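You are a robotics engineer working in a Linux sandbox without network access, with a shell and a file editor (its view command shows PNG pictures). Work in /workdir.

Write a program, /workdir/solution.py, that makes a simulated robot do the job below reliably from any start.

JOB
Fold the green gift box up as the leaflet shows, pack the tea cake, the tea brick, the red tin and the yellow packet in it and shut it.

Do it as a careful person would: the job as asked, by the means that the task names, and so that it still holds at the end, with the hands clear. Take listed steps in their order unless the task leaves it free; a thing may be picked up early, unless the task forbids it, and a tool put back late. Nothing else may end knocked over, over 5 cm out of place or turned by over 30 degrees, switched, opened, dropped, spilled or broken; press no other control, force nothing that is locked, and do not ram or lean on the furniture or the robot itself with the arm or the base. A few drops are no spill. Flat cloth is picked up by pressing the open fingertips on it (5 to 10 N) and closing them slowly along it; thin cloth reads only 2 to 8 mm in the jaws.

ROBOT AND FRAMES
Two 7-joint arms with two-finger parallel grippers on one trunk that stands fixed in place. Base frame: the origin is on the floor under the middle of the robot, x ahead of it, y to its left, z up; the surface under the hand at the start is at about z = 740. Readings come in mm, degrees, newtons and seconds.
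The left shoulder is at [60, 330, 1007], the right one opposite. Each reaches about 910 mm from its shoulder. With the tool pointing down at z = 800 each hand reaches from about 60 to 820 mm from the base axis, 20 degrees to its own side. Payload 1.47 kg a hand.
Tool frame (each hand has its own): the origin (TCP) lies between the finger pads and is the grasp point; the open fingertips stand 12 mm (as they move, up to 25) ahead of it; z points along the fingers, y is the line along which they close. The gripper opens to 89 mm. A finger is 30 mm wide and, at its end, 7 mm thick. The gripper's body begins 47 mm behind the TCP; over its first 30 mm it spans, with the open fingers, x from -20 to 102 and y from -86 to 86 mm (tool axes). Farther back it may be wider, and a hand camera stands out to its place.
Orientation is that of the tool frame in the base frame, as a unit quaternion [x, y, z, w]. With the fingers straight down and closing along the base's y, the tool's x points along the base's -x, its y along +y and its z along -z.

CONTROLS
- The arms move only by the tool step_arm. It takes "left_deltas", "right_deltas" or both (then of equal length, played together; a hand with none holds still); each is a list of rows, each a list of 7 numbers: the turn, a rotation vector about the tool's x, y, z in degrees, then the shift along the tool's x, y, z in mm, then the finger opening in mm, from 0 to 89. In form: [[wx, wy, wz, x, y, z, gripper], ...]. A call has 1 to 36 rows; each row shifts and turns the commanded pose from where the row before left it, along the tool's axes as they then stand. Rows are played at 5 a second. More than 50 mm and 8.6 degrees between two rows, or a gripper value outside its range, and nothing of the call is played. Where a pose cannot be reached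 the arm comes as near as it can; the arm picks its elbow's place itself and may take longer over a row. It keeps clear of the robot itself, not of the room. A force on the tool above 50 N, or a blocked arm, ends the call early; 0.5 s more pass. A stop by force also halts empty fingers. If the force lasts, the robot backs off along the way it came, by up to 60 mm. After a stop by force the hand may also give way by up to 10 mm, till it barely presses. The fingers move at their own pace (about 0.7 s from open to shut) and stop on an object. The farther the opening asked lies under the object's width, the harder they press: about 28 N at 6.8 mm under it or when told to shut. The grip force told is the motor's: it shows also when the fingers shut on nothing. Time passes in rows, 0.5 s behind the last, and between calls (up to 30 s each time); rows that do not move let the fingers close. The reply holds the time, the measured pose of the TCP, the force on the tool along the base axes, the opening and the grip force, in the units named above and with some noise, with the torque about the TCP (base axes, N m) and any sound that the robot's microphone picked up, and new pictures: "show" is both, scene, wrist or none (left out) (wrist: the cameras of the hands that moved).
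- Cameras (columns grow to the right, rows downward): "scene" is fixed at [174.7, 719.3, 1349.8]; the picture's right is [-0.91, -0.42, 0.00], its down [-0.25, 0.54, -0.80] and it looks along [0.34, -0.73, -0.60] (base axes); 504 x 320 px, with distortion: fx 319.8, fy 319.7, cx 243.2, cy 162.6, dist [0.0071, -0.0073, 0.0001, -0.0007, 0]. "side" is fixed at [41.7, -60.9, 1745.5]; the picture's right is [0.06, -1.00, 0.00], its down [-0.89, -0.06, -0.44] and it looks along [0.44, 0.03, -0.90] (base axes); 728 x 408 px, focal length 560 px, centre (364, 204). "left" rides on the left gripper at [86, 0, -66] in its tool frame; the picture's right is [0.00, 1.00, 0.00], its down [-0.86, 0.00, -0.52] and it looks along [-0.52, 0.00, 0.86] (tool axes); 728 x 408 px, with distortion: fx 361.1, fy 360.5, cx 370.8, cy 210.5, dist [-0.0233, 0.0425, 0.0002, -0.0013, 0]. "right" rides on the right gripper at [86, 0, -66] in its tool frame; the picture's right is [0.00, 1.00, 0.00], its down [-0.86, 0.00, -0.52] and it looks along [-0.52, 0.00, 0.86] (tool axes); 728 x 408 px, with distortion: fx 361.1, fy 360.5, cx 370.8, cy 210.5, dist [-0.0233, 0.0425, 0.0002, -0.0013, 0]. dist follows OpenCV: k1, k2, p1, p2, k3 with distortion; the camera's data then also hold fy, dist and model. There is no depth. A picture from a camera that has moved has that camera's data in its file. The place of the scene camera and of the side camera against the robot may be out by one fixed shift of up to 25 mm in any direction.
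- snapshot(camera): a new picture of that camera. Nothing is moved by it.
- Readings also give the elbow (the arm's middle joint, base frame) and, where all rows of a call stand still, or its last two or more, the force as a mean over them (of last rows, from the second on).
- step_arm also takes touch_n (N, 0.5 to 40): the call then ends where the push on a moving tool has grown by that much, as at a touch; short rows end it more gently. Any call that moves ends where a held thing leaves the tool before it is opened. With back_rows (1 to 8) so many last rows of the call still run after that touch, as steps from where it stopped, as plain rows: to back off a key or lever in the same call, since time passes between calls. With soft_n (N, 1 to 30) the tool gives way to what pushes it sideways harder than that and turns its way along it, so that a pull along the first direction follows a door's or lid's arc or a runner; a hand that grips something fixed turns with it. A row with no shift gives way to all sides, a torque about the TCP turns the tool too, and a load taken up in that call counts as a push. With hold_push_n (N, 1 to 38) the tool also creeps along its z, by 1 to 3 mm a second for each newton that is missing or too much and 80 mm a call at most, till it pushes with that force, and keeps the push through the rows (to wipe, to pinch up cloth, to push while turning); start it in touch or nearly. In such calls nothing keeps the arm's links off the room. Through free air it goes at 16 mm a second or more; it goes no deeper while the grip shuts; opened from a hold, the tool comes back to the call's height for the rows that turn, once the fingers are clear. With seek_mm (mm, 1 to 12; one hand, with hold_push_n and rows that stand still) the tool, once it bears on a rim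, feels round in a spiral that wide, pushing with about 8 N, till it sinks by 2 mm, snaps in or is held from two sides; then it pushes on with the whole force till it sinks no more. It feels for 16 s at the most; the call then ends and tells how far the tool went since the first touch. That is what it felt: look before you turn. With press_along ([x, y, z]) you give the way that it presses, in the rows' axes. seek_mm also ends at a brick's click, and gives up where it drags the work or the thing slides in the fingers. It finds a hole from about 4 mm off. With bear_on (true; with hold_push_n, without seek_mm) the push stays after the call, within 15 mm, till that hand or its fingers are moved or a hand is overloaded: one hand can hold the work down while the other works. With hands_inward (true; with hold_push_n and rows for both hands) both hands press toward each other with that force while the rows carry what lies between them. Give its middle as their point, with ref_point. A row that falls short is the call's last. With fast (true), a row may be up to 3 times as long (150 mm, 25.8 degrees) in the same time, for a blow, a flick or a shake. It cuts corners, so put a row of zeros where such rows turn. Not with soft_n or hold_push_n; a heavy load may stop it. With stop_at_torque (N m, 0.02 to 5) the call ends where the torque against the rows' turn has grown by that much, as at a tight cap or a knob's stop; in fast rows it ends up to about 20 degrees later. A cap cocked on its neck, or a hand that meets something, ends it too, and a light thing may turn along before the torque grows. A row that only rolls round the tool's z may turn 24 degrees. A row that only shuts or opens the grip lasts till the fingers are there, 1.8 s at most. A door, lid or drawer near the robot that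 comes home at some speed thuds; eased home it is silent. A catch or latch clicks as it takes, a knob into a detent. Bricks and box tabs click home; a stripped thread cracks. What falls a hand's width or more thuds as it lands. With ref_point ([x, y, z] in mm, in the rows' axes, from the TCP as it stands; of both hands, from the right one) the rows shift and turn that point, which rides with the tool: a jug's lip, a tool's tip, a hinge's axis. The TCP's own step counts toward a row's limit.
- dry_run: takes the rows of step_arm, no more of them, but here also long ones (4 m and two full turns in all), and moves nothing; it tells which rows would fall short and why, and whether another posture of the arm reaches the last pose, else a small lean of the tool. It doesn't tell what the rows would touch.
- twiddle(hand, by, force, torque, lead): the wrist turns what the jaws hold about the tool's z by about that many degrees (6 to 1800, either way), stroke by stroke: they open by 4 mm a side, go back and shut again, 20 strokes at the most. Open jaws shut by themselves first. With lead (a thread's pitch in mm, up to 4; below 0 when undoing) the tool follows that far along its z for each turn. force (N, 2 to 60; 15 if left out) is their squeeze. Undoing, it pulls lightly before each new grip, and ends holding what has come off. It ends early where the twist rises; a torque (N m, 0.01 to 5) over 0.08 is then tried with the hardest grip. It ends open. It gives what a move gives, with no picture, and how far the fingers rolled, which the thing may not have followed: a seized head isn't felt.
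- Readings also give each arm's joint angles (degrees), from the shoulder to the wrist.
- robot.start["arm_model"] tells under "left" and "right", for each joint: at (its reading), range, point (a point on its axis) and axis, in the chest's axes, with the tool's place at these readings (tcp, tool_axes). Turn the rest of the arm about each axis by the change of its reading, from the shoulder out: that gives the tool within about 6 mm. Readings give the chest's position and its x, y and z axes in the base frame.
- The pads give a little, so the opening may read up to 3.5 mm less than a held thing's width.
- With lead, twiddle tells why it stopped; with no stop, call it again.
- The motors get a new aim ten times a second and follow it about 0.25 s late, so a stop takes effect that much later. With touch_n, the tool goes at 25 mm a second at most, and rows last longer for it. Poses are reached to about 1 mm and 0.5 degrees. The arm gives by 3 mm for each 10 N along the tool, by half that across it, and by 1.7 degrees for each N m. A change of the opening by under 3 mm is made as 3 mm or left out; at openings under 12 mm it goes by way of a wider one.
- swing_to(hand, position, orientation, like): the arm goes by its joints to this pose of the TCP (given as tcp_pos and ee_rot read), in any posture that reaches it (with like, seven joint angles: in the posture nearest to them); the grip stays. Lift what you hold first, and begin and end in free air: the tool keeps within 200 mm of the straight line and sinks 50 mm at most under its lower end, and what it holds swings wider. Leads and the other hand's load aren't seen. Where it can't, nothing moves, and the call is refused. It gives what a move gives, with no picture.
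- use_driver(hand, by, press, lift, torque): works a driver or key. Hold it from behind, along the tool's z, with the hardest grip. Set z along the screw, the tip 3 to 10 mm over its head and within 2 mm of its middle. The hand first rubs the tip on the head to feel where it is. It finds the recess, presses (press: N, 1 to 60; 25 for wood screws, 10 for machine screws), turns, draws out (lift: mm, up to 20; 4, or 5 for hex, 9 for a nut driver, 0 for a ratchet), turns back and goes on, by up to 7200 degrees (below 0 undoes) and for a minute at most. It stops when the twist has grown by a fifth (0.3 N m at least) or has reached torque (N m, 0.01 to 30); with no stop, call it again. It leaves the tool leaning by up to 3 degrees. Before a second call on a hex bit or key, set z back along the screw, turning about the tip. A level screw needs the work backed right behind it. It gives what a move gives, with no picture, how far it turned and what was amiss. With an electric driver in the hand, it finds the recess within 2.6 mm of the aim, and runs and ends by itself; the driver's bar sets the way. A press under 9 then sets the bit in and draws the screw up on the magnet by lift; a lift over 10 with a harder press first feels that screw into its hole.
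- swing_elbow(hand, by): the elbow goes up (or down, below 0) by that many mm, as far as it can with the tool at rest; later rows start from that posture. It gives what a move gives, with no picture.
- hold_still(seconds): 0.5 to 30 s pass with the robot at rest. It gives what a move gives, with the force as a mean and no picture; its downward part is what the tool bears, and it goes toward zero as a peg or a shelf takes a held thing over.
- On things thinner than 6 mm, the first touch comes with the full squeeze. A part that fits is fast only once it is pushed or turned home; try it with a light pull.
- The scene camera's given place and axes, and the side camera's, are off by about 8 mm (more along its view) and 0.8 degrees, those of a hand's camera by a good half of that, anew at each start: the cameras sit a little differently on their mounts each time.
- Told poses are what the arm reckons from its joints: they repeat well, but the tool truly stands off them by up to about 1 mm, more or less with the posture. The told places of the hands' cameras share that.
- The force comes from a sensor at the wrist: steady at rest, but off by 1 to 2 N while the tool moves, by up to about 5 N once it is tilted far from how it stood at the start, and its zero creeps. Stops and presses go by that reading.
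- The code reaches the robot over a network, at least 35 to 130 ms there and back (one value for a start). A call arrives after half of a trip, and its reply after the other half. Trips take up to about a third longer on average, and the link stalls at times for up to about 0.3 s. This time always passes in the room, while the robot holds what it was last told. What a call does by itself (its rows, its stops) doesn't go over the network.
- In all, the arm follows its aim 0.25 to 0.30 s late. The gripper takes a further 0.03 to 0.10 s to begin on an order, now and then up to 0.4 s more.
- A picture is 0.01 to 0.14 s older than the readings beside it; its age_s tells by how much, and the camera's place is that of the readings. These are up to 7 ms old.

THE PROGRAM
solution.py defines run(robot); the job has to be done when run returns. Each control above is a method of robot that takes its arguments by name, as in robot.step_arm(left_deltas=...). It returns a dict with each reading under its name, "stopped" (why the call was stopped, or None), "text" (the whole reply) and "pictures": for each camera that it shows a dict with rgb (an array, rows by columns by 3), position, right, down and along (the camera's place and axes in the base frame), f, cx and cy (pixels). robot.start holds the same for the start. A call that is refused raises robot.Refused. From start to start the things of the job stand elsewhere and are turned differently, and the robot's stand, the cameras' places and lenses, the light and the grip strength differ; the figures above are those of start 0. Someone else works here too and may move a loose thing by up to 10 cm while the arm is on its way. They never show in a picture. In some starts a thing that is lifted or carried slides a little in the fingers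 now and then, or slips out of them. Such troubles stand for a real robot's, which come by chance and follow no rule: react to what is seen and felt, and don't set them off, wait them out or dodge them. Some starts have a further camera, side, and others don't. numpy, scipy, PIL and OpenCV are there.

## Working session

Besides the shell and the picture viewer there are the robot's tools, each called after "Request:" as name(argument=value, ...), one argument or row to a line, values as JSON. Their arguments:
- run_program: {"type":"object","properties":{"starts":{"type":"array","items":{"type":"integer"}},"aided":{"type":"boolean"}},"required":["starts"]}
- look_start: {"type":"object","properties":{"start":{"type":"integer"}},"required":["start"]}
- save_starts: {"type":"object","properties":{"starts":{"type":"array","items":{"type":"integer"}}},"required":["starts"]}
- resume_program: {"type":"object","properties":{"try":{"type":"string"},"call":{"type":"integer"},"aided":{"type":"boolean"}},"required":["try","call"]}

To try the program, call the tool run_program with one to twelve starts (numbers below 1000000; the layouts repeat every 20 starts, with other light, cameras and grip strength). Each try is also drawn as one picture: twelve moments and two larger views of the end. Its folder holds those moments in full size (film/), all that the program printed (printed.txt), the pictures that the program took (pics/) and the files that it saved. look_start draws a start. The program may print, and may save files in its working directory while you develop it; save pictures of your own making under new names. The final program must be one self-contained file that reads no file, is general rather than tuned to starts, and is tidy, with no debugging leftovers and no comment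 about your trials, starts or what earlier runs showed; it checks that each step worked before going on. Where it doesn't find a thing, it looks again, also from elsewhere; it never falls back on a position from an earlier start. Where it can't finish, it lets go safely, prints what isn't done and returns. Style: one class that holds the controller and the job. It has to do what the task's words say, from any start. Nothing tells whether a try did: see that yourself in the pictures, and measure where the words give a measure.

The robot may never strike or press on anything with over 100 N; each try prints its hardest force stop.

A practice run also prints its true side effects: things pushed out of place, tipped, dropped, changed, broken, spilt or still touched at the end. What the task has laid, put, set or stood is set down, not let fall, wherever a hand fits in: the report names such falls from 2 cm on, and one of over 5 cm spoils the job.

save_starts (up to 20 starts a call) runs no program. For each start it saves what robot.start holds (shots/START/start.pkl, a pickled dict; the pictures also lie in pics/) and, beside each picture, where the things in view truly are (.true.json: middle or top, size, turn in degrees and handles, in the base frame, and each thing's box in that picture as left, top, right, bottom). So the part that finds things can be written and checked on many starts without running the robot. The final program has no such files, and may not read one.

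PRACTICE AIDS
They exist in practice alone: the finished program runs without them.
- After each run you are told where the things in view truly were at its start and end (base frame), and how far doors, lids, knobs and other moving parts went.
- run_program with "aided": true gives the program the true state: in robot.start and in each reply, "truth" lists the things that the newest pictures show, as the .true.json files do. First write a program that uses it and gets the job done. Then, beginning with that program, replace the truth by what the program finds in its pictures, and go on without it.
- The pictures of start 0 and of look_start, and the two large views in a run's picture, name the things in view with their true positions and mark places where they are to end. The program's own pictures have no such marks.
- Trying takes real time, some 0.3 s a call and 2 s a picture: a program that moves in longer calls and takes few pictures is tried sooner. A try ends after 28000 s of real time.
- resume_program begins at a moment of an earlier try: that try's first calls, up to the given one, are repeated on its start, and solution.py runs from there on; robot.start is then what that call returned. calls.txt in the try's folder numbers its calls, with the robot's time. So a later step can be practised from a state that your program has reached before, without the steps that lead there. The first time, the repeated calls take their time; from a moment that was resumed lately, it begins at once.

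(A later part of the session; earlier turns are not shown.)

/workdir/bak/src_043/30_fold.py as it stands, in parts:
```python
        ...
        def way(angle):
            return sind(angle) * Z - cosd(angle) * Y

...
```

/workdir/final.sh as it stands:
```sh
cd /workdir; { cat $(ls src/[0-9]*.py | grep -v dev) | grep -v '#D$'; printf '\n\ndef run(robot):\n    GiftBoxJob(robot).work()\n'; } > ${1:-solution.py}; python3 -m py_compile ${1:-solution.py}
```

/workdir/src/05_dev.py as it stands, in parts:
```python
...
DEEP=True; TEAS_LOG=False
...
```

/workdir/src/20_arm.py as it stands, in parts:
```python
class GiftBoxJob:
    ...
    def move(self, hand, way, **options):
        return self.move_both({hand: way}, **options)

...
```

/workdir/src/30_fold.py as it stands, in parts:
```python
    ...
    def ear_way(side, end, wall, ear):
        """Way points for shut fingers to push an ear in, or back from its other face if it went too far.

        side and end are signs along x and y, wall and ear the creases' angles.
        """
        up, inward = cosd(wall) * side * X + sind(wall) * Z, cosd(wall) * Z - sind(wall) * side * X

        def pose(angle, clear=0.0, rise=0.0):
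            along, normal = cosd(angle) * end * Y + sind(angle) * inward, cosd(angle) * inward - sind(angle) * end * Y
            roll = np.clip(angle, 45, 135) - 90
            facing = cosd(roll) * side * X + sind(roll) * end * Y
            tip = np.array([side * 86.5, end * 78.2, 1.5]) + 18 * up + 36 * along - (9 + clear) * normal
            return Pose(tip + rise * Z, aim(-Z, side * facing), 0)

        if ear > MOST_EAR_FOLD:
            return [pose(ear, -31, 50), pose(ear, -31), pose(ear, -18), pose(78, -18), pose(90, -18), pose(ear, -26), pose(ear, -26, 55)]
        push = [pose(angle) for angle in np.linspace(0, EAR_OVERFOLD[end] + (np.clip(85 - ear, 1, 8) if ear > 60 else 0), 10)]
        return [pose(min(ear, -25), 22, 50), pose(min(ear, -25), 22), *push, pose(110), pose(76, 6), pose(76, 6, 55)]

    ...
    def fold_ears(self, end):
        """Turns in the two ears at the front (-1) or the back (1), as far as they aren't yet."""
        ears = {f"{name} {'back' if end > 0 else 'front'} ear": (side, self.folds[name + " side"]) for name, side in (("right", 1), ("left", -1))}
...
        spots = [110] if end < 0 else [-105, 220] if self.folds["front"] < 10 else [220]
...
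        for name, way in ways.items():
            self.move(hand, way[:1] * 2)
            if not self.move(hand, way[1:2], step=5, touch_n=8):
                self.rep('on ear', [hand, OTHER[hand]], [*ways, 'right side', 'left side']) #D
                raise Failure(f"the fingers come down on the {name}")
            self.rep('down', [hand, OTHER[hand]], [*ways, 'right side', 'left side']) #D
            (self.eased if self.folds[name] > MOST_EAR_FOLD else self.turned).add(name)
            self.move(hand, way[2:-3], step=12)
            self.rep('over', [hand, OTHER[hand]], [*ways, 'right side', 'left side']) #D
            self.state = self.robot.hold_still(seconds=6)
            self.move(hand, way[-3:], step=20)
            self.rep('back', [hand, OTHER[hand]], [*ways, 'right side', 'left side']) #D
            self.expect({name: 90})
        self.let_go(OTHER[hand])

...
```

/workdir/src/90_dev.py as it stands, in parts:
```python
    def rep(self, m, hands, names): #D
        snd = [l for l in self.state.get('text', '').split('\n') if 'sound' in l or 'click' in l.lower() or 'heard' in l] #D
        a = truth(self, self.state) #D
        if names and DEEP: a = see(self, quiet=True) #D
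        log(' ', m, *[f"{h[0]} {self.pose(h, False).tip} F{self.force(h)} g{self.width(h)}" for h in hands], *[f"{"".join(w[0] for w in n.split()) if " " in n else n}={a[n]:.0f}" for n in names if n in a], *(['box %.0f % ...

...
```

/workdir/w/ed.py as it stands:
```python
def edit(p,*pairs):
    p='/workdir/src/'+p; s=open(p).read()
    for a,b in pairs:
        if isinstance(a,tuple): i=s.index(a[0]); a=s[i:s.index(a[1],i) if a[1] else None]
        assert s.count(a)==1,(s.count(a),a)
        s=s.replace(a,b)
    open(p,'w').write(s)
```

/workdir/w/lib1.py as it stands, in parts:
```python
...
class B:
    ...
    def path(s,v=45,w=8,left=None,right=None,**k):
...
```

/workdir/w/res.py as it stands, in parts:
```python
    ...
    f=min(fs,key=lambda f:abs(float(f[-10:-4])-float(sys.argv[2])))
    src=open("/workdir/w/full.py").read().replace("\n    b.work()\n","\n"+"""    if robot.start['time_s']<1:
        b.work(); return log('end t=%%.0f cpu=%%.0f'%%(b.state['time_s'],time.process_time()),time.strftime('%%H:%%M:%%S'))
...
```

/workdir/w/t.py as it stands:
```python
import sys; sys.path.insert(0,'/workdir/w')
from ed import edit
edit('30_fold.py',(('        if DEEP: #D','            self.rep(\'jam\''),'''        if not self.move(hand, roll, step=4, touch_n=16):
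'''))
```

Request:
resume_program(
  try="082_start163",
  call=362,
  aided=true,
)

```text
start 163: the program ran to its end; ended at 1051 s after 72 calls; force stops 1, the hardest at 50 N; side effects: none; picture: runs/088_start163/film.png
truly, at the start (base frame, mm): green gift box middle [448.0, 26.0, 741.0], turned 178.0 degrees; tea cake middle [452.0, 403.0, 750.0], turned -1.0 degrees; green gift box inside top [448.0, 24.0, 743.0], turned 178.0 degrees; tea brick middle [576.0, -296.0, 749.0], turned -21.0 degrees; red tin middle [374.0, 318.0, 750.0], turned 95.0 degrees; yellow packet middle [369.0, -419.0, 750.0], turned -163.0 degrees; green gift box lid middle [439.0, -179.0, 741.0], turned to 0.0 degrees (shut 90.0, open 0.0); green gift box inner wall middle [455.0, 184.0, 741.0], turned to 0.0 degrees (shut 90.0, open 0.0); green gift box wall top middle [454.0, 158.0, 741.0], turned to -0.0 degrees (shut 90.0, open 0.0); green gift box front wall middle [452.0, 131.0, 741.0], turned to -0.0 degrees (shut 90.0, open 0.0); green gift box right lid wing middle [339.0, -178.0, 741.0], turned to 0.0 degrees (shut 90.0, open 0.0); green gift box right front ear middle [343.0, 138.0, 741.0], turned to -0.0 degrees (shut 90.0, open 0.0); green gift box back wall middle [443.0, -79.0, 741.0], turned to -0.0 degrees (shut 90.0, open 0.0); green gift box lid flap middle [435.0, -275.0, 741.0], turned to 0.0 degrees (shut 90.0, open 0.0); green gift box left lid wing middle [539.0, -187.0, 741.0], turned to 0.0 degrees (shut 90.0, open 0.0); green gift box right back ear middle [334.0, -74.0, 741.0], turned to 0.0 degrees (shut 90.0, open 0.0)
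truly, at the end (base frame, mm): green gift box middle [455.0, 31.0, 742.0], turned 180.0 degrees; tea cake middle [452.0, 403.0, 750.0], turned -1.0 degrees; green gift box inside top [455.0, 29.0, 743.0], turned 180.0 degrees; tea brick middle [576.0, -296.0, 749.0], turned -21.0 degrees; red tin middle [374.0, 318.0, 750.0], turned 95.0 degrees; yellow packet middle [369.0, -419.0, 750.0], turned -163.0 degrees; green gift box lid flap middle [453.0, -253.0, 761.0], turned to 84.2 degrees (shut 90.0, open 0.0); green gift box right lid wing middle [370.0, -177.0, 760.0], turned to 85.6 degrees (shut 90.0, open 0.0); green gift box lid middle [453.0, -174.0, 741.0], turned to 0.0 degrees (shut 90.0, open 0.0); green gift box left lid wing middle [537.0, -178.0, 760.0], turned to 85.3 degrees (shut 90.0, open 0.0); green gift box wall top middle [455.0, 109.0, 789.0], turned to 87.4 degrees (shut 90.0, open 0.0); green gift box front wall middle [455.0, 113.0, 765.0], turned to 89.4 degrees (shut 90.0, open 0.0); green gift box right front ear middle [398.0, 110.0, 765.0], turned to 89.6 degrees (shut 90.0, open 0.0); green gift box inner wall middle [455.0, 106.0, 766.0], turned to 91.7 degrees (shut 90.0, open 0.0); green gift box left front ear middle [513.0, 109.0, 766.0], turned to 89.6 degrees (shut 90.0, open 0.0); green gift box back wall middle [454.0, -74.0, 742.0], turned to -0.0 degrees (shut 90.0, open 0.0)
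truly, parts that move: green gift box lid turns from 90 (shut) to 0 (open) degrees: 0 at the start, -0.3 to 0.8 on the way, 0 at the end; green gift box inner wall turns from 90 (shut) to 0 (open) degrees: 0 at the start, 0 to 107.3 on the way, 91.7 at the end; green gift box wall top turns from 90 (shut) to 0 (open) degrees: -0 at the start, -0 to 97.6 on the way, 87.4 at the end; green gift box front wall turns from 90 (shut) to 0 (open) degrees: -0 at the start, -0.2 to 90.5 on the way, 89.4 at the end; green gift box right lid wing turns from 90 (shut) to 0 (open) degrees: 0 at the start, 0 to 144.8 on the way, 85.6 at the end; green gift box right front ear turns from 90 (shut) to 0 (open) degrees: -0 at the start, -48.9 to 149.9 on the way, 89.6 at the end; green gift box back wall turns from 90 (shut) to 0 (open) degrees: -0 at the start, -0.5 to 0.4 on the way, -0 at the end; green gift box lid flap turns from 90 (shut) to 0 (open) degrees: 0 at the start, 0 to 142.4 on the way, 84.2 at the end
.4 -2.2 28.2] g84.8 box 454 30 742 179 0
  hover mis 0.002 vs truth 0.4 0.4 0.6 vs last -1.4 -2.5 0.2
  down l [53.9 52.7 19.8] F[-0.   0.2  0.2] g0.0 r [  2.6 218.3   7.6] F[ 0.4 -1.3 28.9] g85.1 rbe=97 lbe=102 rs=90 box 454 30 742 179 0
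  over l [49.5 77.6 20.3] F[0.2 0.1 0.1] g0.0 r [  2.6 218.3   7.6] F[ 0.4 -1.7 29. ] g85.1 rbe=72 lbe=102 rs=90 ls=89 box 454 30 742 179 0
  back l [53.3 57.1 75.1] F[ 0.3 -0.2 -0.1] g0.0 r [  2.6 218.3   7.5] F[ 0.2 -1.2 28.4] g85.1 rbe=79 lbe=102 rs=90 box 454 30 742 179 0
  down l [-55.3  49.6  20.6] F[-0.1  0.3 -0.3] g0.0 r [  2.6 218.3   7.5] F[ 1.  -1.1 29.3] g85.1 rbe=79 lbe=102 ls=89 box 454 30 742 180 0
  over l [-49.7  76.9  20.1] F[ 0.2 -0.4  0.3] g0.0 r [  2.6 218.3   7.5] F[ 0.5 -1.4 28.5] g85.1 rbe=79 lbe=71 rs=90 ls=89 box 454 30 742 180 0
  back l [-53.9  54.4  75.2] F[ 0.3 -0.1  0. ] g0.0 r [  2.6 218.3   7.5] F[ 0.5 -1.2 28.5] g85.1 rbe=79 lbe=83 ls=89 box 454 30 742 180 0
  look mis 0.003 vs truth 1.6 2.4 -0.5 vs last -0.2 -0.5 0.1 front=90/89 top=87/88 inner=93/92 tuck=81/84 rs=90/90 ls=90/89 rfe=90/90 lfe=90/90 rbe=77/79 lbe=81/83 rw=86/86 lw=88/85
== turn the back ears in t=954 cpu=14
pair 10 ('right', 22, 23, 13, 0, 1, 0)
  hover mis 0.028 vs truth -0.7 1.0 -0.4 vs last -2.3 -1.4 0.1
  press r [  0.1 219.2   7.8] F[-0.4 -1.8 25.1] g83.8 box 454 30 741 180 0
  hover mis 0.003 vs truth 0.7 1.4 -0.4 vs last -0.9 -1.0 0.0
  down l [129.4  97.6  19.5] F[-0.4  0.1  0.1] g0.0 r [  0.  219.1   7.7] F[ 0.6 -1.  25.5] g84.5 rbe=79 lbe=83 rs=90 box 454 30 742 180 0
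  over l [65.4 48.3 19.3] F[-0.7 -0.  -0.1] g0.0 r [  0.  219.1   7.6] F[ 0.5 -1.  25.4] g84.5 rbe=170 lbe=83 rs=90 box 454 30 742 180 0
  back l [ 54.8 101.8  75.1] F[-0.4  0.3  0.3] g0.0 r [  0.2 219.1   7.6] F[ 0.6 -0.9 25.5] g84.5 rbe=102 lbe=83 rs=90 ls=89 box 454 30 741 180 0
  down l [-129.7   97.1   20.3] F[-0.5 -0.1  0.3] g0.0 r [  0.2 219.1   7.6] F[ 0.9 -0.9 25.6] g84.5 rbe=102 lbe=83 ls=89 box 454 30 742 180 0
  over l [-62.1  50.   20. ] F[ 0.5 -0.1  0. ] g0.0 r [  0.2 219.1   7.6] F[ 1.1 -0.8 25.5] g84.5 rbe=102 lbe=168 ls=89 box 454 30 741 180 0
  back l [-54.9 101.3  74.7] F[-0.2 -0.1 -0.3] g0.0 r [  0.2 219.1   7.6] F[ 0.3 -0.9 25.1] g84.5 rbe=102 lbe=102 rs=90 ls=89 box 454 30 742 180 0
  look mis 0.003 vs truth 1.4 2.2 -0.5 vs last 0.8 0.8 -0.0 front=90/89 top=87/87 inner=93/92 tuck=81/84 rs=90/90 ls=90/89 rfe=90/90 lfe=90/90 rbe=100/102 lbe=101/102 rw=86/86 lw=87/85
The box is folded, packed and shut.
end t=1051 cpu=25 21:30:39
```

```bash
cd /workdir; python3 - <<'E'
import sys
sys.path.insert(0,'/workdir/w'); from ed import edit
edit('30_fold.py',("pose(ear, -18), pose(78, -18), pose(90, -18), pose(ear, -26), pose(ear, -26, 55)]","pose(ear, -18), pose(90, -18), pose(ear, -18), pose(ear, -28), pose(ear, -28, 55)]"),
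("(np.clip(85 - ear, 1, 8) if ear > 60 else 0)","(np.clip(80 - ear, -4, 6) if ear > 60 else 0)"))
E
cd w; python3 res.py 082.163 889.1 "b.survey=lambda:0; b.folds['right back ear']=97; b.steps=lambda:GiftBoxJob.steps(b)[8:9]; b.work()" | tail -2
```

```text
082_start163 call 362
```

Request:
resume_program(
  try="082_start163",
  call=362,
  aided=true,
)

```text
start 163: the program ran to its end; ended at 1053 s after 72 calls; force stops 0; side effects: none; picture: runs/089_start163/film.png
truly, at the start (base frame, mm): green gift box middle [448.0, 26.0, 741.0], turned 178.0 degrees; tea cake middle [452.0, 403.0, 750.0], turned -1.0 degrees; green gift box inside top [448.0, 24.0, 743.0], turned 178.0 degrees; tea brick middle [576.0, -296.0, 749.0], turned -21.0 degrees; red tin middle [374.0, 318.0, 750.0], turned 95.0 degrees; yellow packet middle [369.0, -419.0, 750.0], turned -163.0 degrees; green gift box lid middle [439.0, -179.0, 741.0], turned to 0.0 degrees (shut 90.0, open 0.0); green gift box inner wall middle [455.0, 184.0, 741.0], turned to 0.0 degrees (shut 90.0, open 0.0); green gift box wall top middle [454.0, 158.0, 741.0], turned to -0.0 degrees (shut 90.0, open 0.0); green gift box front wall middle [452.0, 131.0, 741.0], turned to -0.0 degrees (shut 90.0, open 0.0); green gift box right lid wing middle [339.0, -178.0, 741.0], turned to 0.0 degrees (shut 90.0, open 0.0); green gift box right front ear middle [343.0, 138.0, 741.0], turned to -0.0 degrees (shut 90.0, open 0.0); green gift box back wall middle [443.0, -79.0, 741.0], turned to -0.0 degrees (shut 90.0, open 0.0); green gift box lid flap middle [435.0, -275.0, 741.0], turned to 0.0 degrees (shut 90.0, open 0.0); green gift box left lid wing middle [539.0, -187.0, 741.0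], turned to 0.0 degrees (shut 90.0, open 0.0); green gift box right back ear middle [334.0, -74.0, 741.0], turned to 0.0 degrees (shut 90.0, open 0.0)
truly, at the end (base frame, mm): green gift box middle [454.0, 30.0, 742.0], turned 180.0 degrees; tea cake middle [452.0, 403.0, 750.0], turned -1.0 degrees; green gift box inside top [454.0, 29.0, 743.0], turned 180.0 degrees; tea brick middle [576.0, -296.0, 749.0], turned -21.0 degrees; red tin middle [374.0, 318.0, 750.0], turned 95.0 degrees; yellow packet middle [369.0, -419.0, 750.0], turned -163.0 degrees; green gift box lid flap middle [452.0, -253.0, 761.0], turned to 84.2 degrees (shut 90.0, open 0.0); green gift box right lid wing middle [369.0, -177.0, 760.0], turned to 85.6 degrees (shut 90.0, open 0.0); green gift box lid middle [453.0, -175.0, 741.0], turned to 0.0 degrees (shut 90.0, open 0.0); green gift box left lid wing middle [536.0, -178.0, 760.0], turned to 85.3 degrees (shut 90.0, open 0.0); green gift box wall top middle [454.0, 109.0, 789.0], turned to 87.4 degrees (shut 90.0, open 0.0); green gift box front wall middle [454.0, 112.0, 765.0], turned to 89.4 degrees (shut 90.0, open 0.0); green gift box inner wall middle [454.0, 105.0, 766.0], turned to 91.7 degrees (shut 90.0, open 0.0); green gift box back wall middle [453.0, -75.0, 742.0], turned to -0.0 degrees (shut 90.0, open 0.0); green gift box right back ear middle [393.0, -44.0, 765.0], turned to 97.6 degrees (shut 90.0, open 0.0); green gift box left back ear middle [515.0, -43.0, 765.0], turned to 102.2 degrees (shut 90.0, open 0.0)
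truly, parts that move: green gift box lid turns from 90 (shut) to 0 (open) degrees: 0 at the start, 0 to 0.1 on the way, 0 at the end; green gift box inner wall turns from 90 (shut) to 0 (open) degrees: 0 at the start, 0 to 91.7 on the way, 91.7 at the end; green gift box wall top turns from 90 (shut) to 0 (open) degrees: -0 at the start, -0 to 87.5 on the way, 87.4 at the end; green gift box front wall turns from 90 (shut) to 0 (open) degrees: -0 at the start, -0 to 89.4 on the way, 89.4 at the end; green gift box right lid wing turns from 90 (shut) to 0 (open) degrees: 0 at the start, 0 to 85.7 on the way, 85.6 at the end; green gift box right front ear turns from 90 (shut) to 0 (open) degrees: -0 at the start, -0 to 89.6 on the way, 89.6 at the end; green gift box back wall turns from 90 (shut) to 0 (open) degrees: -0 at the start, -0.1 to -0 on the way, -0 at the end; green gift box lid flap turns from 90 (shut) to 0 (open) degrees: 0 at the start, 0 to 84.3 on the way, 84.2 at the end
219.2   3.4] F[ 1.2 -0.7 27.5] g85.8 box 454 30 742 179 0
  hover mis 0.002 vs truth 0.3 0.5 0.6 vs last -1.5 -2.4 0.3
  down l [53.5 52.5 20.6] F[-0.2 -0.3 -0.1] g0.0 r [  3.1 219.2   3.3] F[ 1.  -0.6 27.1] g85.8 rbe=97 lbe=102 rs=90 box 454 30 742 179 0
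  over l [49.8 69.7 20.8] F[-0.2 -0.3 -0.1] g0.0 r [  3.1 219.2   3.3] F[ 1.1 -0.7 27.6] g85.8 rbe=84 lbe=102 rs=90 box 454 30 742 179 0
  back l [52.6 55.6 75.6] F[-0.1 -0.  -0.1] g0.0 r [  3.1 219.2   3.3] F[ 0.9 -0.6 27.3] g85.8 rbe=84 lbe=102 rs=90 box 454 30 742 179 0
  down l [-55.7  49.9  20.4] F[-0.2 -0.1  0. ] g0.0 r [  3.1 219.2   3.3] F[ 0.8 -0.5 27.2] g85.8 rbe=84 lbe=102 ls=89 box 454 30 742 179 0
  over l [-50.7  69.5  20.6] F[-0.1 -0.2  0. ] g0.0 r [  3.1 219.2   3.3] F[ 0.8 -0.6 27.2] g85.8 rbe=84 lbe=83 ls=89 box 454 30 742 179 0
  back l [-55.3  53.2  75.7] F[ 0.  -0.2 -0.2] g0.0 r [  3.1 219.2   3.3] F[ 0.9 -0.4 27.3] g85.8 rbe=84 lbe=83 ls=89 box 454 30 742 180 0
  look mis 0.004 vs truth 1.6 2.9 -0.5 vs last -0.2 0.1 0.2 front=90/89 top=87/88 inner=93/92 tuck=81/84 rs=90/90 ls=90/89 rfe=90/90 lfe=90/90 rbe=81/84 lbe=81/83 rw=85/86 lw=87/85
== turn the back ears in t=953 cpu=12
pair 10 ('right', 22, 23, 13, 0, 1, 0)
  hover mis 0.026 vs truth -0.1 1.6 -0.6 vs last -1.7 -1.3 -0.1
  press r [  1.6 218.9   7.5] F[ 1.  -0.5 28.6] g85.1 box 454 30 742 180 0
  hover mis 0.004 vs truth 0.9 1.8 -0.3 vs last -0.6 -1.1 0.1
  down l [129.   97.8  20.8] F[-0.3  0.3  0.4] g0.0 r [  1.8 218.8   7.4] F[ 1.3 -0.6 28.2] g85.1 rbe=84 lbe=83 rs=90 box 454 30 742 180 0
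  over l [59.1 51.8 20.7] F[-0.7  0.3  0.1] g0.0 r [  1.8 218.8   7.4] F[ 1.2 -0.5 28.3] g85.1 rbe=159 lbe=83 rs=90 box 454 30 742 180 0
  back l [ 54.8 100.9  75.6] F[-0.2  0.1  0. ] g0.0 r [  1.8 218.9   7.4] F[ 1.  -0.6 27.9] g85.1 rbe=98 lbe=83 rs=90 ls=89 box 454 30 742 180 0
  down l [-130.5   98.6   20.8] F[-0.2 -0.1  0.3] g0.0 r [  1.8 218.9   7.4] F[ 1.5 -0.5 28.3] g85.1 rbe=98 lbe=83 ls=89 box 454 30 742 180 0
  over l [-61.9  52.1  21. ] F[0.3 0.2 0.5] g0.0 r [  1.8 218.8   7.4] F[ 1.4 -0.3 28.3] g85.1 rbe=98 lbe=167 ls=89 box 454 30 742 180 0
  back l [-55.4 101.5  76.4] F[-0.5 -0.1  0.1] g0.0 r [  1.8 218.8   7.4] F[ 1.2 -0.7 28. ] g85.1 rbe=98 lbe=102 rs=90 ls=89 box 454 30 742 180 0
  look mis 0.003 vs truth 1.4 2.7 -0.5 vs last -0.2 -0.2 0.0 front=90/89 top=87/87 inner=93/92 tuck=81/84 rs=90/90 ls=90/89 rfe=90/90 lfe=90/90 rbe=96/98 lbe=101/102 rw=86/86 lw=87/85
The box is folded, packed and shut.
end t=1053 cpu=25 21:35:45
```

```bash
cd /workdir; python3 - <<'E'
import sys
sys.path.insert(0,'/workdir/w'); from ed import edit
edit('30_fold.py',("[pose(ear, -31, 50), pose(ear, -31), pose(ear, -18), pose(90, -18), pose(ear, -18), pose(ear, -28), pose(ear, -28, 55)]",
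"[pose(ear, -34, 50), pose(ear, -34), pose(90, -24), pose(90, -30), pose(ear, -34), pose(ear, -34, 55)]"))
E
cd w; python3 res.py 082.163 889.1 "b.survey=lambda:0; b.folds['right back ear']=97; b.steps=lambda:GiftBoxJob.steps(b)[8:9]; b.work()" | tail -2
```

```text
082_start163 call 362
```

Request:
resume_program(
  try="082_start163",
  call=362,
  aided=true,
)

```text
start 163: the program ran to its end; ended at 971 s after 38 calls; force stops 0; side effects: none; picture: runs/090_start163/film.png
truly, at the start (base frame, mm): green gift box middle [448.0, 26.0, 741.0], turned 178.0 degrees; tea cake middle [452.0, 403.0, 750.0], turned -1.0 degrees; green gift box inside top [448.0, 24.0, 743.0], turned 178.0 degrees; tea brick middle [576.0, -296.0, 749.0], turned -21.0 degrees; red tin middle [374.0, 318.0, 750.0], turned 95.0 degrees; yellow packet middle [369.0, -419.0, 750.0], turned -163.0 degrees; green gift box lid middle [439.0, -179.0, 741.0], turned to 0.0 degrees (shut 90.0, open 0.0); green gift box inner wall middle [455.0, 184.0, 741.0], turned to 0.0 degrees (shut 90.0, open 0.0); green gift box wall top middle [454.0, 158.0, 741.0], turned to -0.0 degrees (shut 90.0, open 0.0); green gift box front wall middle [452.0, 131.0, 741.0], turned to -0.0 degrees (shut 90.0, open 0.0); green gift box right lid wing middle [339.0, -178.0, 741.0], turned to 0.0 degrees (shut 90.0, open 0.0); green gift box right front ear middle [343.0, 138.0, 741.0], turned to -0.0 degrees (shut 90.0, open 0.0); green gift box back wall middle [443.0, -79.0, 741.0], turned to -0.0 degrees (shut 90.0, open 0.0); green gift box lid flap middle [435.0, -275.0, 741.0], turned to 0.0 degrees (shut 90.0, open 0.0); green gift box left lid wing middle [539.0, -187.0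, 741.0], turned to 0.0 degrees (shut 90.0, open 0.0); green gift box right back ear middle [334.0, -74.0, 741.0], turned to 0.0 degrees (shut 90.0, open 0.0)
truly, at the end (base frame, mm): green gift box middle [454.0, 30.0, 742.0], turned 179.0 degrees; tea cake middle [452.0, 403.0, 750.0], turned -1.0 degrees; green gift box inside top [454.0, 28.0, 743.0], turned 179.0 degrees; tea brick middle [576.0, -296.0, 749.0], turned -21.0 degrees; red tin middle [374.0, 318.0, 750.0], turned 95.0 degrees; yellow packet middle [369.0, -419.0, 750.0], turned -163.0 degrees; green gift box lid flap middle [452.0, -253.0, 761.0], turned to 84.2 degrees (shut 90.0, open 0.0); green gift box right lid wing middle [369.0, -177.0, 760.0], turned to 85.6 degrees (shut 90.0, open 0.0); green gift box lid middle [452.0, -175.0, 741.0], turned to 0.0 degrees (shut 90.0, open 0.0); green gift box left lid wing middle [536.0, -179.0, 760.0], turned to 85.4 degrees (shut 90.0, open 0.0); green gift box wall top middle [455.0, 109.0, 789.0], turned to 87.5 degrees (shut 90.0, open 0.0); green gift box front wall middle [455.0, 112.0, 765.0], turned to 89.4 degrees (shut 90.0, open 0.0); green gift box inner wall middle [455.0, 105.0, 766.0], turned to 91.7 degrees (shut 90.0, open 0.0); green gift box back wall middle [453.0, -75.0, 742.0], turned to -0.0 degrees (shut 90.0, open 0.0); green gift box right back ear middle [393.0, -45.0, 765.0], turned to 94.8 degrees (shut 90.0, open 0.0); green gift box left back ear middle [514.0, -47.0, 765.0], turned to 93.5 degrees (shut 90.0, open 0.0)
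truly, parts that move: green gift box lid turns from 90 (shut) to 0 (open) degrees: 0 at the start, 0 to 0.1 on the way, 0 at the end; green gift box inner wall turns from 90 (shut) to 0 (open) degrees: 0 at the start, 0 to 91.7 on the way, 91.7 at the end; green gift box wall top turns from 90 (shut) to 0 (open) degrees: -0 at the start, -0 to 87.5 on the way, 87.5 at the end; green gift box front wall turns from 90 (shut) to 0 (open) degrees: -0 at the start, -0 to 89.4 on the way, 89.4 at the end; green gift box right lid wing turns from 90 (shut) to 0 (open) degrees: 0 at the start, 0 to 85.7 on the way, 85.6 at the end; green gift box right front ear turns from 90 (shut) to 0 (open) degrees: -0 at the start, -0 to 89.6 on the way, 89.6 at the end; green gift box back wall turns from 90 (shut) to 0 (open) degrees: -0 at the start, -0.1 to -0 on the way, -0 at the end; green gift box lid flap turns from 90 (shut) to 0 (open) degrees: 0 at the start, 0 to 84.3 on the way, 84.2 at the end
wall 21:37:07
== turn the back ears in t=889 cpu=1
pair 28 ('right', 22, 23, 75, 0, 0, 0)
  hover mis 0.023 vs truth -0.7 1.7 0.5 vs last -2.5 -1.2 0.1
  press r [  2.9 219.3   3.3] F[ 1.7 -0.9 28.5] g86.1 box 454 30 742 179 0
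  hover mis 0.004 vs truth 0.7 1.2 0.6 vs last -1.1 -1.6 0.2
  down l [54.4 49.  19.6] F[ 0.3 -0.1 -0.2] g0.0 r [  3.1 219.3   3.4] F[ 0.9 -0.6 27.3] g86.1 rbe=97 lbe=102 rs=90 box 454 30 742 179 0
  over l [51.  62.5 19.6] F[-0.3 -0.   0.1] g0.0 r [  3.1 219.3   3.4] F[ 1.3 -0.8 27.6] g86.1 rbe=95 lbe=102 rs=90 box 454 30 742 179 0
  back l [54.2 48.3 74.5] F[ 0.1 -0.1 -0.7] g0.0 r [  3.  219.3   3.4] F[ 0.7 -0.8 27.1] g86.1 rbe=95 lbe=102 rs=90 box 454 30 742 179 0
  down l [-55.4  47.1  19.7] F[-0.2 -0.   0. ] g0.0 r [  3.  219.3   3.4] F[ 1.  -0.7 27.4] g86.1 rbe=95 lbe=102 ls=89 box 454 30 742 179 0
  over l [-50.6  64.1  19.7] F[-0.1 -0.2 -0.2] g0.0 r [  3.  219.3   3.4] F[ 0.9 -0.8 27.3] g86.1 rbe=95 lbe=94 ls=89 box 454 30 742 179 0
  back l [-55.9  47.2  73.9] F[ 0.   0.  -0.4] g0.0 r [  3.  219.3   3.4] F[ 0.8 -0.6 27.3] g86.1 rbe=95 lbe=94 ls=89 box 454 30 742 179 0
  look mis 0.004 vs truth 1.8 2.1 0.5 vs last -0.0 -0.7 0.1 front=90/89 top=87/88 inner=93/92 tuck=81/84 rs=90/90 ls=90/89 rfe=90/90 lfe=90/90 rbe=94/95 lbe=92/94 rw=87/86 lw=87/85
The box is folded, packed and shut.
end t=971 cpu=14 21:38:59
```

```bash
cd /workdir; python3 - <<'E'
import sys
sys.path.insert(0,'/workdir/w'); from ed import edit
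edit('30_fold.py',("pose(90, -24), pose(90, -30)","pose(90, -22), pose(90, -30)"),
("            self.move(hand, way[2:-3], step=12)\n","            for k in range(2, 9 if DEEP and len(way) > 9 else 0): self.move(hand, way[k:k + 1], step=12); self.rep('push', [hand], [name, name.split()[0] + ' side']) #D\n            if DEEP and len(way) > 9: way = way[7:] #D\n            self.move(hand, way[2:-3], step=12)\n"))
E
cd w; python3 res.py 082.163 265.8 "b.survey=lambda:0; b.steps=lambda:GiftBoxJob.steps(b)[2:4]; b.work()" | tail -2
```

```text
082_start163 call 114
```

Request:
resume_program(
  try="082_start163",
  call=114,
  aided=true,
)

```text
start 163: the program ran to its end; ended at 464 s after 128 calls; force stops 0; side effects: none; picture: runs/091_start163/film.png
truly, at the start (base frame, mm): green gift box middle [448.0, 26.0, 741.0], turned 178.0 degrees; tea cake middle [452.0, 403.0, 750.0], turned -1.0 degrees; green gift box inside top [448.0, 24.0, 743.0], turned 178.0 degrees; tea brick middle [576.0, -296.0, 749.0], turned -21.0 degrees; red tin middle [374.0, 318.0, 750.0], turned 95.0 degrees; yellow packet middle [369.0, -419.0, 750.0], turned -163.0 degrees; green gift box lid middle [439.0, -179.0, 741.0], turned to 0.0 degrees (shut 90.0, open 0.0); green gift box inner wall middle [455.0, 184.0, 741.0], turned to 0.0 degrees (shut 90.0, open 0.0); green gift box wall top middle [454.0, 158.0, 741.0], turned to -0.0 degrees (shut 90.0, open 0.0); green gift box front wall middle [452.0, 131.0, 741.0], turned to -0.0 degrees (shut 90.0, open 0.0); green gift box right lid wing middle [339.0, -178.0, 741.0], turned to 0.0 degrees (shut 90.0, open 0.0); green gift box right front ear middle [343.0, 138.0, 741.0], turned to -0.0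 degrees (shut 90.0, open 0.0); green gift box back wall middle [443.0, -79.0, 741.0], turned to -0.0 degrees (shut 90.0, open 0.0); green gift box lid flap middle [435.0, -275.0, 741.0], turned to 0.0 degrees (shut 90.0, open 0.0); green gift box left lid wing middle [539.0, -187.0, 741.0], turned to 0.0 degrees (shut 90.0, open 0.0); green gift box right back ear middle [334.0, -74.0, 741.0], turned to 0.0 degrees (shut 90.0, open 0.0)
truly, at the end (base frame, mm): green gift box middle [448.0, 26.0, 742.0], turned 178.0 degrees; tea cake middle [452.0, 403.0, 750.0], turned -1.0 degrees; green gift box inside top [448.0, 25.0, 743.0], turned 178.0 degrees; tea brick middle [576.0, -296.0, 749.0], turned -21.0 degrees; red tin middle [374.0, 318.0, 750.0], turned 95.0 degrees; yellow packet middle [369.0, -419.0, 750.0], turned -163.0 degrees; green gift box lid flap middle [436.0, -274.0, 742.0], turned to 0.0 degrees (shut 90.0, open 0.0); green gift box inner wall middle [454.0, 185.0, 742.0], turned to -0.0 degrees (shut 90.0, open 0.0); green gift box lid middle [440.0, -179.0, 741.0], turned to 0.0 degrees (shut 90.0, open 0.0); green gift box right lid wing middle [340.0, -178.0, 742.0], turned to 0.1 degrees (shut 90.0, open 0.0); green gift box left lid wing middle [540.0, -186.0, 742.0], turned to 0.0 degrees (shut 90.0, open 0.0); green gift box wall top middle [453.0, 159.0, 742.0], turned to 1.0 degrees (shut 90.0, open 0.0); green gift box right front ear middle [389.0, 108.0, 770.0], turned to 87.9 degrees (shut 90.0, open 0.0); green gift box front wall middle [452.0, 132.0, 742.0], turned to 0.1 degrees (shut 90.0, open 0.0); green gift box left front ear middle [515.0, 103.0, 771.0], turned to 89.2 degrees (shut 90.0, open 0.0); green gift box back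 wall middle [444.0, -79.0, 742.0], turned to -0.0 degrees (shut 90.0, open 0.0)
truly, parts that move: green gift box lid turns from 90 (shut) to 0 (open) degrees: 0 at the start, -0.2 to 2.3 on the way, 0 at the end; green gift box inner wall turns from 90 (shut) to 0 (open) degrees: 0 at the start, 0 to 0 on the way, -0 at the end; green gift box wall top turns from 90 (shut) to 0 (open) degrees: -0 at the start, -0 to 1.1 on the way, 1 at the end; green gift box front wall turns from 90 (shut) to 0 (open) degrees: -0 at the start, -0.2 to 0.5 on the way, 0.1 at the end; green gift box right lid wing turns from 90 (shut) to 0 (open) degrees: 0 at the start, 0 to 0.1 on the way, 0.1 at the end; green gift box right front ear turns from 90 (shut) to 0 (open) degrees: -0 at the start, -48.9 to 151.1 on the way, 87.9 at the end; green gift box back wall turns from 90 (shut) to 0 (open) degrees: -0 at the start, -2.9 to 0.9 on the way, -0 at the end; green gift box lid flap turns from 90 (shut) to 0 (open) degrees: 0 at the start, 0 to 0 on the way, 0 at the end

== turn the front ears in t=353 cpu=14
pair 25 ('right', 22, 21, 69, 0, 1, 0)
  hover mis 0.007 vs truth -0.9 0.6 -0.5 vs last -1.3 0.2 0.1
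  press r [  1.6 109.6   7.5] F[ 0.2 -1.6 29.8] g85.1 box 448 27 741 178 0
  hover mis 0.008 vs truth 0.9 -2.3 -0.7 vs last 0.5 -2.8 -0.2
  down l [131.  -97.9  11.5] F[-0.1  0.1  0.1] g0.0 r [  2.  109.6   7.5] F[ 1.2 -1.4 30. ] g85.1 rfe=-25 rs=80 box 448 27 741 178 0
  push l [  98.2 -114.2   17. ] F[0.6 0.3 0. ] g0.0 rfe=8 rs=91 box 448 27 741 178 0
  push l [  87.7 -115.3   18.8] F[ 0.8 -0.2 -0.2] g0.0 rfe=23 rs=91 box 448 27 742 178 0
  push l [  78.  -113.7   20.1] F[ 0.8 -0.5 -0.2] g0.0 rfe=37 rs=92 box 448 27 742 178 0
  push l [  69.  -109.7   21.6] F[ 1.  -0.6 -0.2] g0.0 rfe=51 rs=92 box 448 27 742 178 1
  push l [  60.5 -101.7   22.9] F[ 0.9 -0.9 -0.2] g0.0 rfe=70 rs=91 box 448 26 743 178 1
  push l [ 55.  -92.8  23.7] F[ 0.  -0.8 -0.1] g0.0 rfe=88 rs=89 box 448 26 743 178 1
  push l [ 53.1 -82.7  24.2] F[ 0.1 -0.9  0. ] g0.0 rfe=105 rs=87 box 448 26 743 178 1
  over l [ 60.9 -54.1  22.8] F[-0.7 -0.5  0.4] g0.0 r [  2.  109.6   7.4] F[ 0.9 -1.6 29.6] g85.1 rfe=151 rs=81 box 448 26 741 178 0
  back l [  57.7 -101.9   78.8] F[-0.   0.2  0.1] g0.0 r [  2.1 109.6   7.4] F[ 1.  -1.5 29.6] g85.1 rfe=88 rs=79 box 448 26 741 178 0
  down l [-132.6  -97.8   10.2] F[-0.   0.1  0. ] g0.0 r [  2.  109.6   7.4] F[ 1.3 -1.2 29.8] g85.1 lfe=-21 ls=79 box 448 26 741 178 0
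  push l [ -99.1 -115.3   16.1] F[-0.6  0.3  0.1] g0.0 lfe=5 ls=90 box 448 26 741 178 0
  push l [ -89.6 -115.8   18.3] F[-0.8  0.2 -0.1] g0.0 lfe=19 ls=90 box 448 26 741 178 0
  push l [ -79.5 -114.5   19.5] F[-1.  -0.  -0.3] g0.0 lfe=33 ls=92 box 448 26 742 178 0
  push l [ -70.  -110.3   22.4] F[-0.8 -0.3 -0.1] g0.0 lfe=48 ls=92 box 448 26 743 178 1
  push l [ -62.1 -102.9   23.5] F[ 0.1 -1.6  0. ] g0.0 lfe=66 ls=92 box 448 26 743 178 1
  push l [-57.3 -93.9  24.5] F[-0.4 -1.  -0.1] g0.0 lfe=86 ls=89 box 448 26 743 178 1
  push l [-54.5 -83.5  25.1] F[-0.2 -1.1 -0.2] g0.0 lfe=106 ls=87 box 448 26 743 178 1
  over l [-63.3 -55.6  23.2] F[0.5 0.  0.5] g0.0 r [  2.2 109.8   7.5] F[ 1.4 -0.9 29.8] g85.1 rfe=88 lfe=152 ls=77 box 448 26 741 178 0
  back l [ -60.2 -103.2   78.8] F[-0.3  0.1 -0.2] g0.0 r [  2.  109.9   7.4] F[ 1.3 -1.2 29.6] g85.1 lfe=89 ls=76 box 448 26 741 178 0
  look mis 0.001 vs truth 0.3 1.1 -0.5 vs last -0.0 -0.3 0.1 rs=79/79 ls=76/76 rfe=87/88 lfe=88/89 rbe=92/92 lbe=92/92
The box is folded, packed and shut.
end t=464 cpu=27 21:50:10
```

```bash
cd /workdir; cut -c1-170 runs/091_start163/printed.txt | head -34
```

```text
wall 21:45:01
== turn the back ears in t=266 cpu=1
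pair 26 ('left', 22, 22, 62, 0, 1, 0)
  hover mis 0.005 vs truth 1.1 0.8 -0.3 vs last 0.5 0.2 0.2
  press l [   1.9 -103.9    7.5] F[ 1.1  1.  28.7] g85.1 box 448 26 741 178 0
  hover mis 0.006 vs truth -0.1 0.1 -0.5 vs last -0.7 -0.5 -0.0
  down r [130.7  98.   18.6] F[ 0.1  0.  -0.3] g0.0 l [   2.2 -103.8    7.4] F[ 1.5  0.9 29.4] g85.8 rbe=-25 rs=90 ls=89 box 448 26 741 178 0
  push r [ 95.4 114.6  19.4] F[ 0.6 -0.3 -0.1] g0.0 rbe=12 rs=91 box 448 26 741 178 0
  push r [ 84.7 115.6  19.3] F[ 0.5  0.9 -0.3] g0.0 rbe=27 rs=93 box 448 26 742 178 0
  push r [ 74.2 113.5  19.6] F[ 0.9  0.5 -0.3] g0.0 rbe=41 rs=94 box 448 26 742 178 0
  push r [ 67.5 109.3  19.7] F[5.6 4.2 2.6] g0.0 rbe=54 rs=94 box 449 26 742 178 1
  push r [57.1 99.5 20.3] F[ 0.2  1.2 -0.1] g0.0 rbe=80 rs=92 box 449 26 742 178 0
  push r [51.5 90.5 20.4] F[ 0.5  1.  -0.2] g0.0 rbe=98 rs=91 box 449 26 742 178 0
  push r [49.1 79.9 20.1] F[-0.1  1.  -0.2] g0.0 rbe=113 rs=89 box 449 26 742 178 0
  over r [61.  50.6 20.2] F[-0.8  0.4  0.1] g0.0 l [   1.9 -104.     7.2] F[ 0.8  0.9 28.9] g85.8 rbe=157 lbe=-21 rs=80 ls=89 box 449 26 742 178 0
  back r [ 55.3 101.8  75. ] F[-0.1 -0.1 -0.4] g0.0 l [   2.  -104.     7.2] F[ 1.   0.7 28.9] g85.8 rbe=92 rs=80 ls=89 box 449 26 742 178 0
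  down r [-130.1   97.1   19.2] F[-0.2 -0.1 -0.4] g0.0 l [   2.1 -104.     7.2] F[ 1.2  0.8 28.9] g85.8 lbe=-21 rs=80 ls=89 box 449 26 742 178 0
  push r [-95.5 114.1  19.6] F[-0.6 -0.1 -0.6] g0.0 lbe=13 ls=90 box 448 26 742 178 0
  push r [-85.7 114.6  20. ] F[-1.3 -0.2 -0.5] g0.0 lbe=27 ls=92 box 448 26 742 178 0
  push r [-75.3 113.1  20.3] F[-2.4  0.7 -0.2] g0.0 lbe=40 ls=95 box 448 26 742 178 0
  push r [-67.5 109.2  20.8] F[-4.6  2.5  0.2] g0.0 lbe=53 ls=94 box 448 26 742 178 1
  push r [-56.8 100.2  19.8] F[-1.4  1.1 -0.4] g0.0 lbe=78 ls=92 box 448 27 742 178 0
  push r [-52.2  90.8  20.6] F[-0.3  0.8 -0.3] g0.0 lbe=96 ls=90 box 448 27 742 178 0
  push r [-49.3  79.5  20.5] F[-0.1  0.7 -0.3] g0.0 lbe=113 ls=88 box 448 27 742 178 0
  over r [-61.3  50.3  20. ] F[ 0.4  0.4 -0.1] g0.0 l [   2.2 -104.2    7.2] F[ 1.8  0.4 29.7] g85.8 rbe=92 lbe=157 rs=80 ls=80 box 448 27 742 178 0
  back r [-55.2 101.   74.5] F[-0.1 -0.1 -0.7] g0.0 l [   2.2 -104.2    7.1] F[ 1.1  0.4 28.7] g85.8 rbe=92 lbe=92 rs=80 ls=79 box 448 27 742 178 0
  look mis 0.002 vs truth 0.3 0.4 -0.6 vs last -0.2 0.8 -0.1 rs=81/80 ls=79/79 rfe=-24/-25 lfe=-21/-21 rbe=92/92 lbe=92/92
== turn the front ears in t=353 cpu=14
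pair 25 ('right', 22, 21, 69, 0, 1, 0)
  hover mis 0.007 vs truth -0.9 0.6 -0.5 vs last -1.3 0.2 0.1
  press r [  1.6 109.6   7.5] F[ 0.2 -1.6 29.8] g85.1 box 448 27 741 178 0
  hover mis 0.008 vs truth 0.9 -2.3 -0.7 vs last 0.5 -2.8 -0.2
  down l [131.  -97.9  11.5] F[-0.1  0.1  0.1] g0.0 r [  2.  109.6   7.5] F[ 1.2 -1.4 30. ] g85.1 rfe=-25 rs=80 box 448 27 741 178 0
  push l [  98.2 -114.2   17. ] F[0.6 0.3 0. ] g0.0 rfe=8 rs=91 box 448 27 741 178 0
```

```bash
cd /workdir; grep -v "if DEEP and len(way) > 9" src/30_fold.py > w/t.py && mv w/t.py src/30_fold.py; sh final.sh; python3 w/lint.py solution.py; diff bak/solution_084.py solution.py
```

```text
longest line 166 lines 1611
64a65,66
> 
> 
81c83
< EAR_OVERFOLD = {1: 151, -1: 145}
---
> EAR_OVERFOLD, MOST_EAR_FOLD = {1: 151, -1: 145}, 96
87a90
> 
213a217,218
> 
> 
223c228,229
<         self.locked, self.turned, self.clicks, self.alarms, self.slides = {}, set(), 0, 0, 0
---
>         self.locked, self.turned, self.eased = {}, set(), set()
>         self.clicks, self.alarms, self.slides = 0, 0, 0
1157c1163,1166
<         """Way points for shut fingers to push an ear in; side and end are signs along x and y, wall and ear the creases' angles."""
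---
>         """Way points for shut fingers to push an ear in, or back from its other face if it went too far.
> 
>         side and end are signs along x and y, wall and ear the creases' angles.
>         """
1167c1176,1178
<         push = [pose(angle) for angle in np.linspace(0, EAR_OVERFOLD[end] + (np.clip(85 - ear, 1, 8) if ear > 60 else 0), 10)]
---
>         if ear > MOST_EAR_FOLD:
>             return [pose(ear, -34, 50), pose(ear, -34), pose(90, -22), pose(90, -30), pose(ear, -34), pose(ear, -34, 55)]
>         push = [pose(angle) for angle in np.linspace(0, EAR_OVERFOLD[end] + (np.clip(80 - ear, -4, 6) if ear > 60 else 0), 10)]
1169a1181,1184
>     def turned_in(self, ear):
>         """Whether an ear stands about square; one that went too far is eased back only once."""
>         return self.folded(ear) and (self.folds[ear] <= MOST_EAR_FOLD or ear in self.eased)
> 
1173c1188
<         ways = {name: self.ear_way(side, end, wall, self.folds[name]) for name, (side, wall) in ears.items() if not self.folded(name)}
---
>         ways = {name: self.ear_way(side, end, wall, self.folds[name]) for name, (side, wall) in ears.items() if not self.turned_in(name)}
1175c1190
<         hand, _ = self.hold_down([(np.array([0, y, CARD]), np.sign(y) * Y, 60, [(None, sum(ways.values(), []))]) for y in spots], -30 * Z)
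---
>         hand, _ = self.hold_down([(np.array([0, y, CARD]), np.sign(y) * Y, 80, [(None, sum(ways.values(), []))]) for y in spots], -30 * Z)
1180c1195
<             self.turned.add(name)
---
>             (self.eased if self.folds[name] > MOST_EAR_FOLD else self.turned).add(name)
1543c1558
<             return fold(f"turn the {where} ears in", partial(self.fold_ears, end), partial(self.folded, *names),
---
>             return fold(f"turn the {where} ears in", partial(self.fold_ears, end), lambda: all(map(self.turned_in, names)),
```

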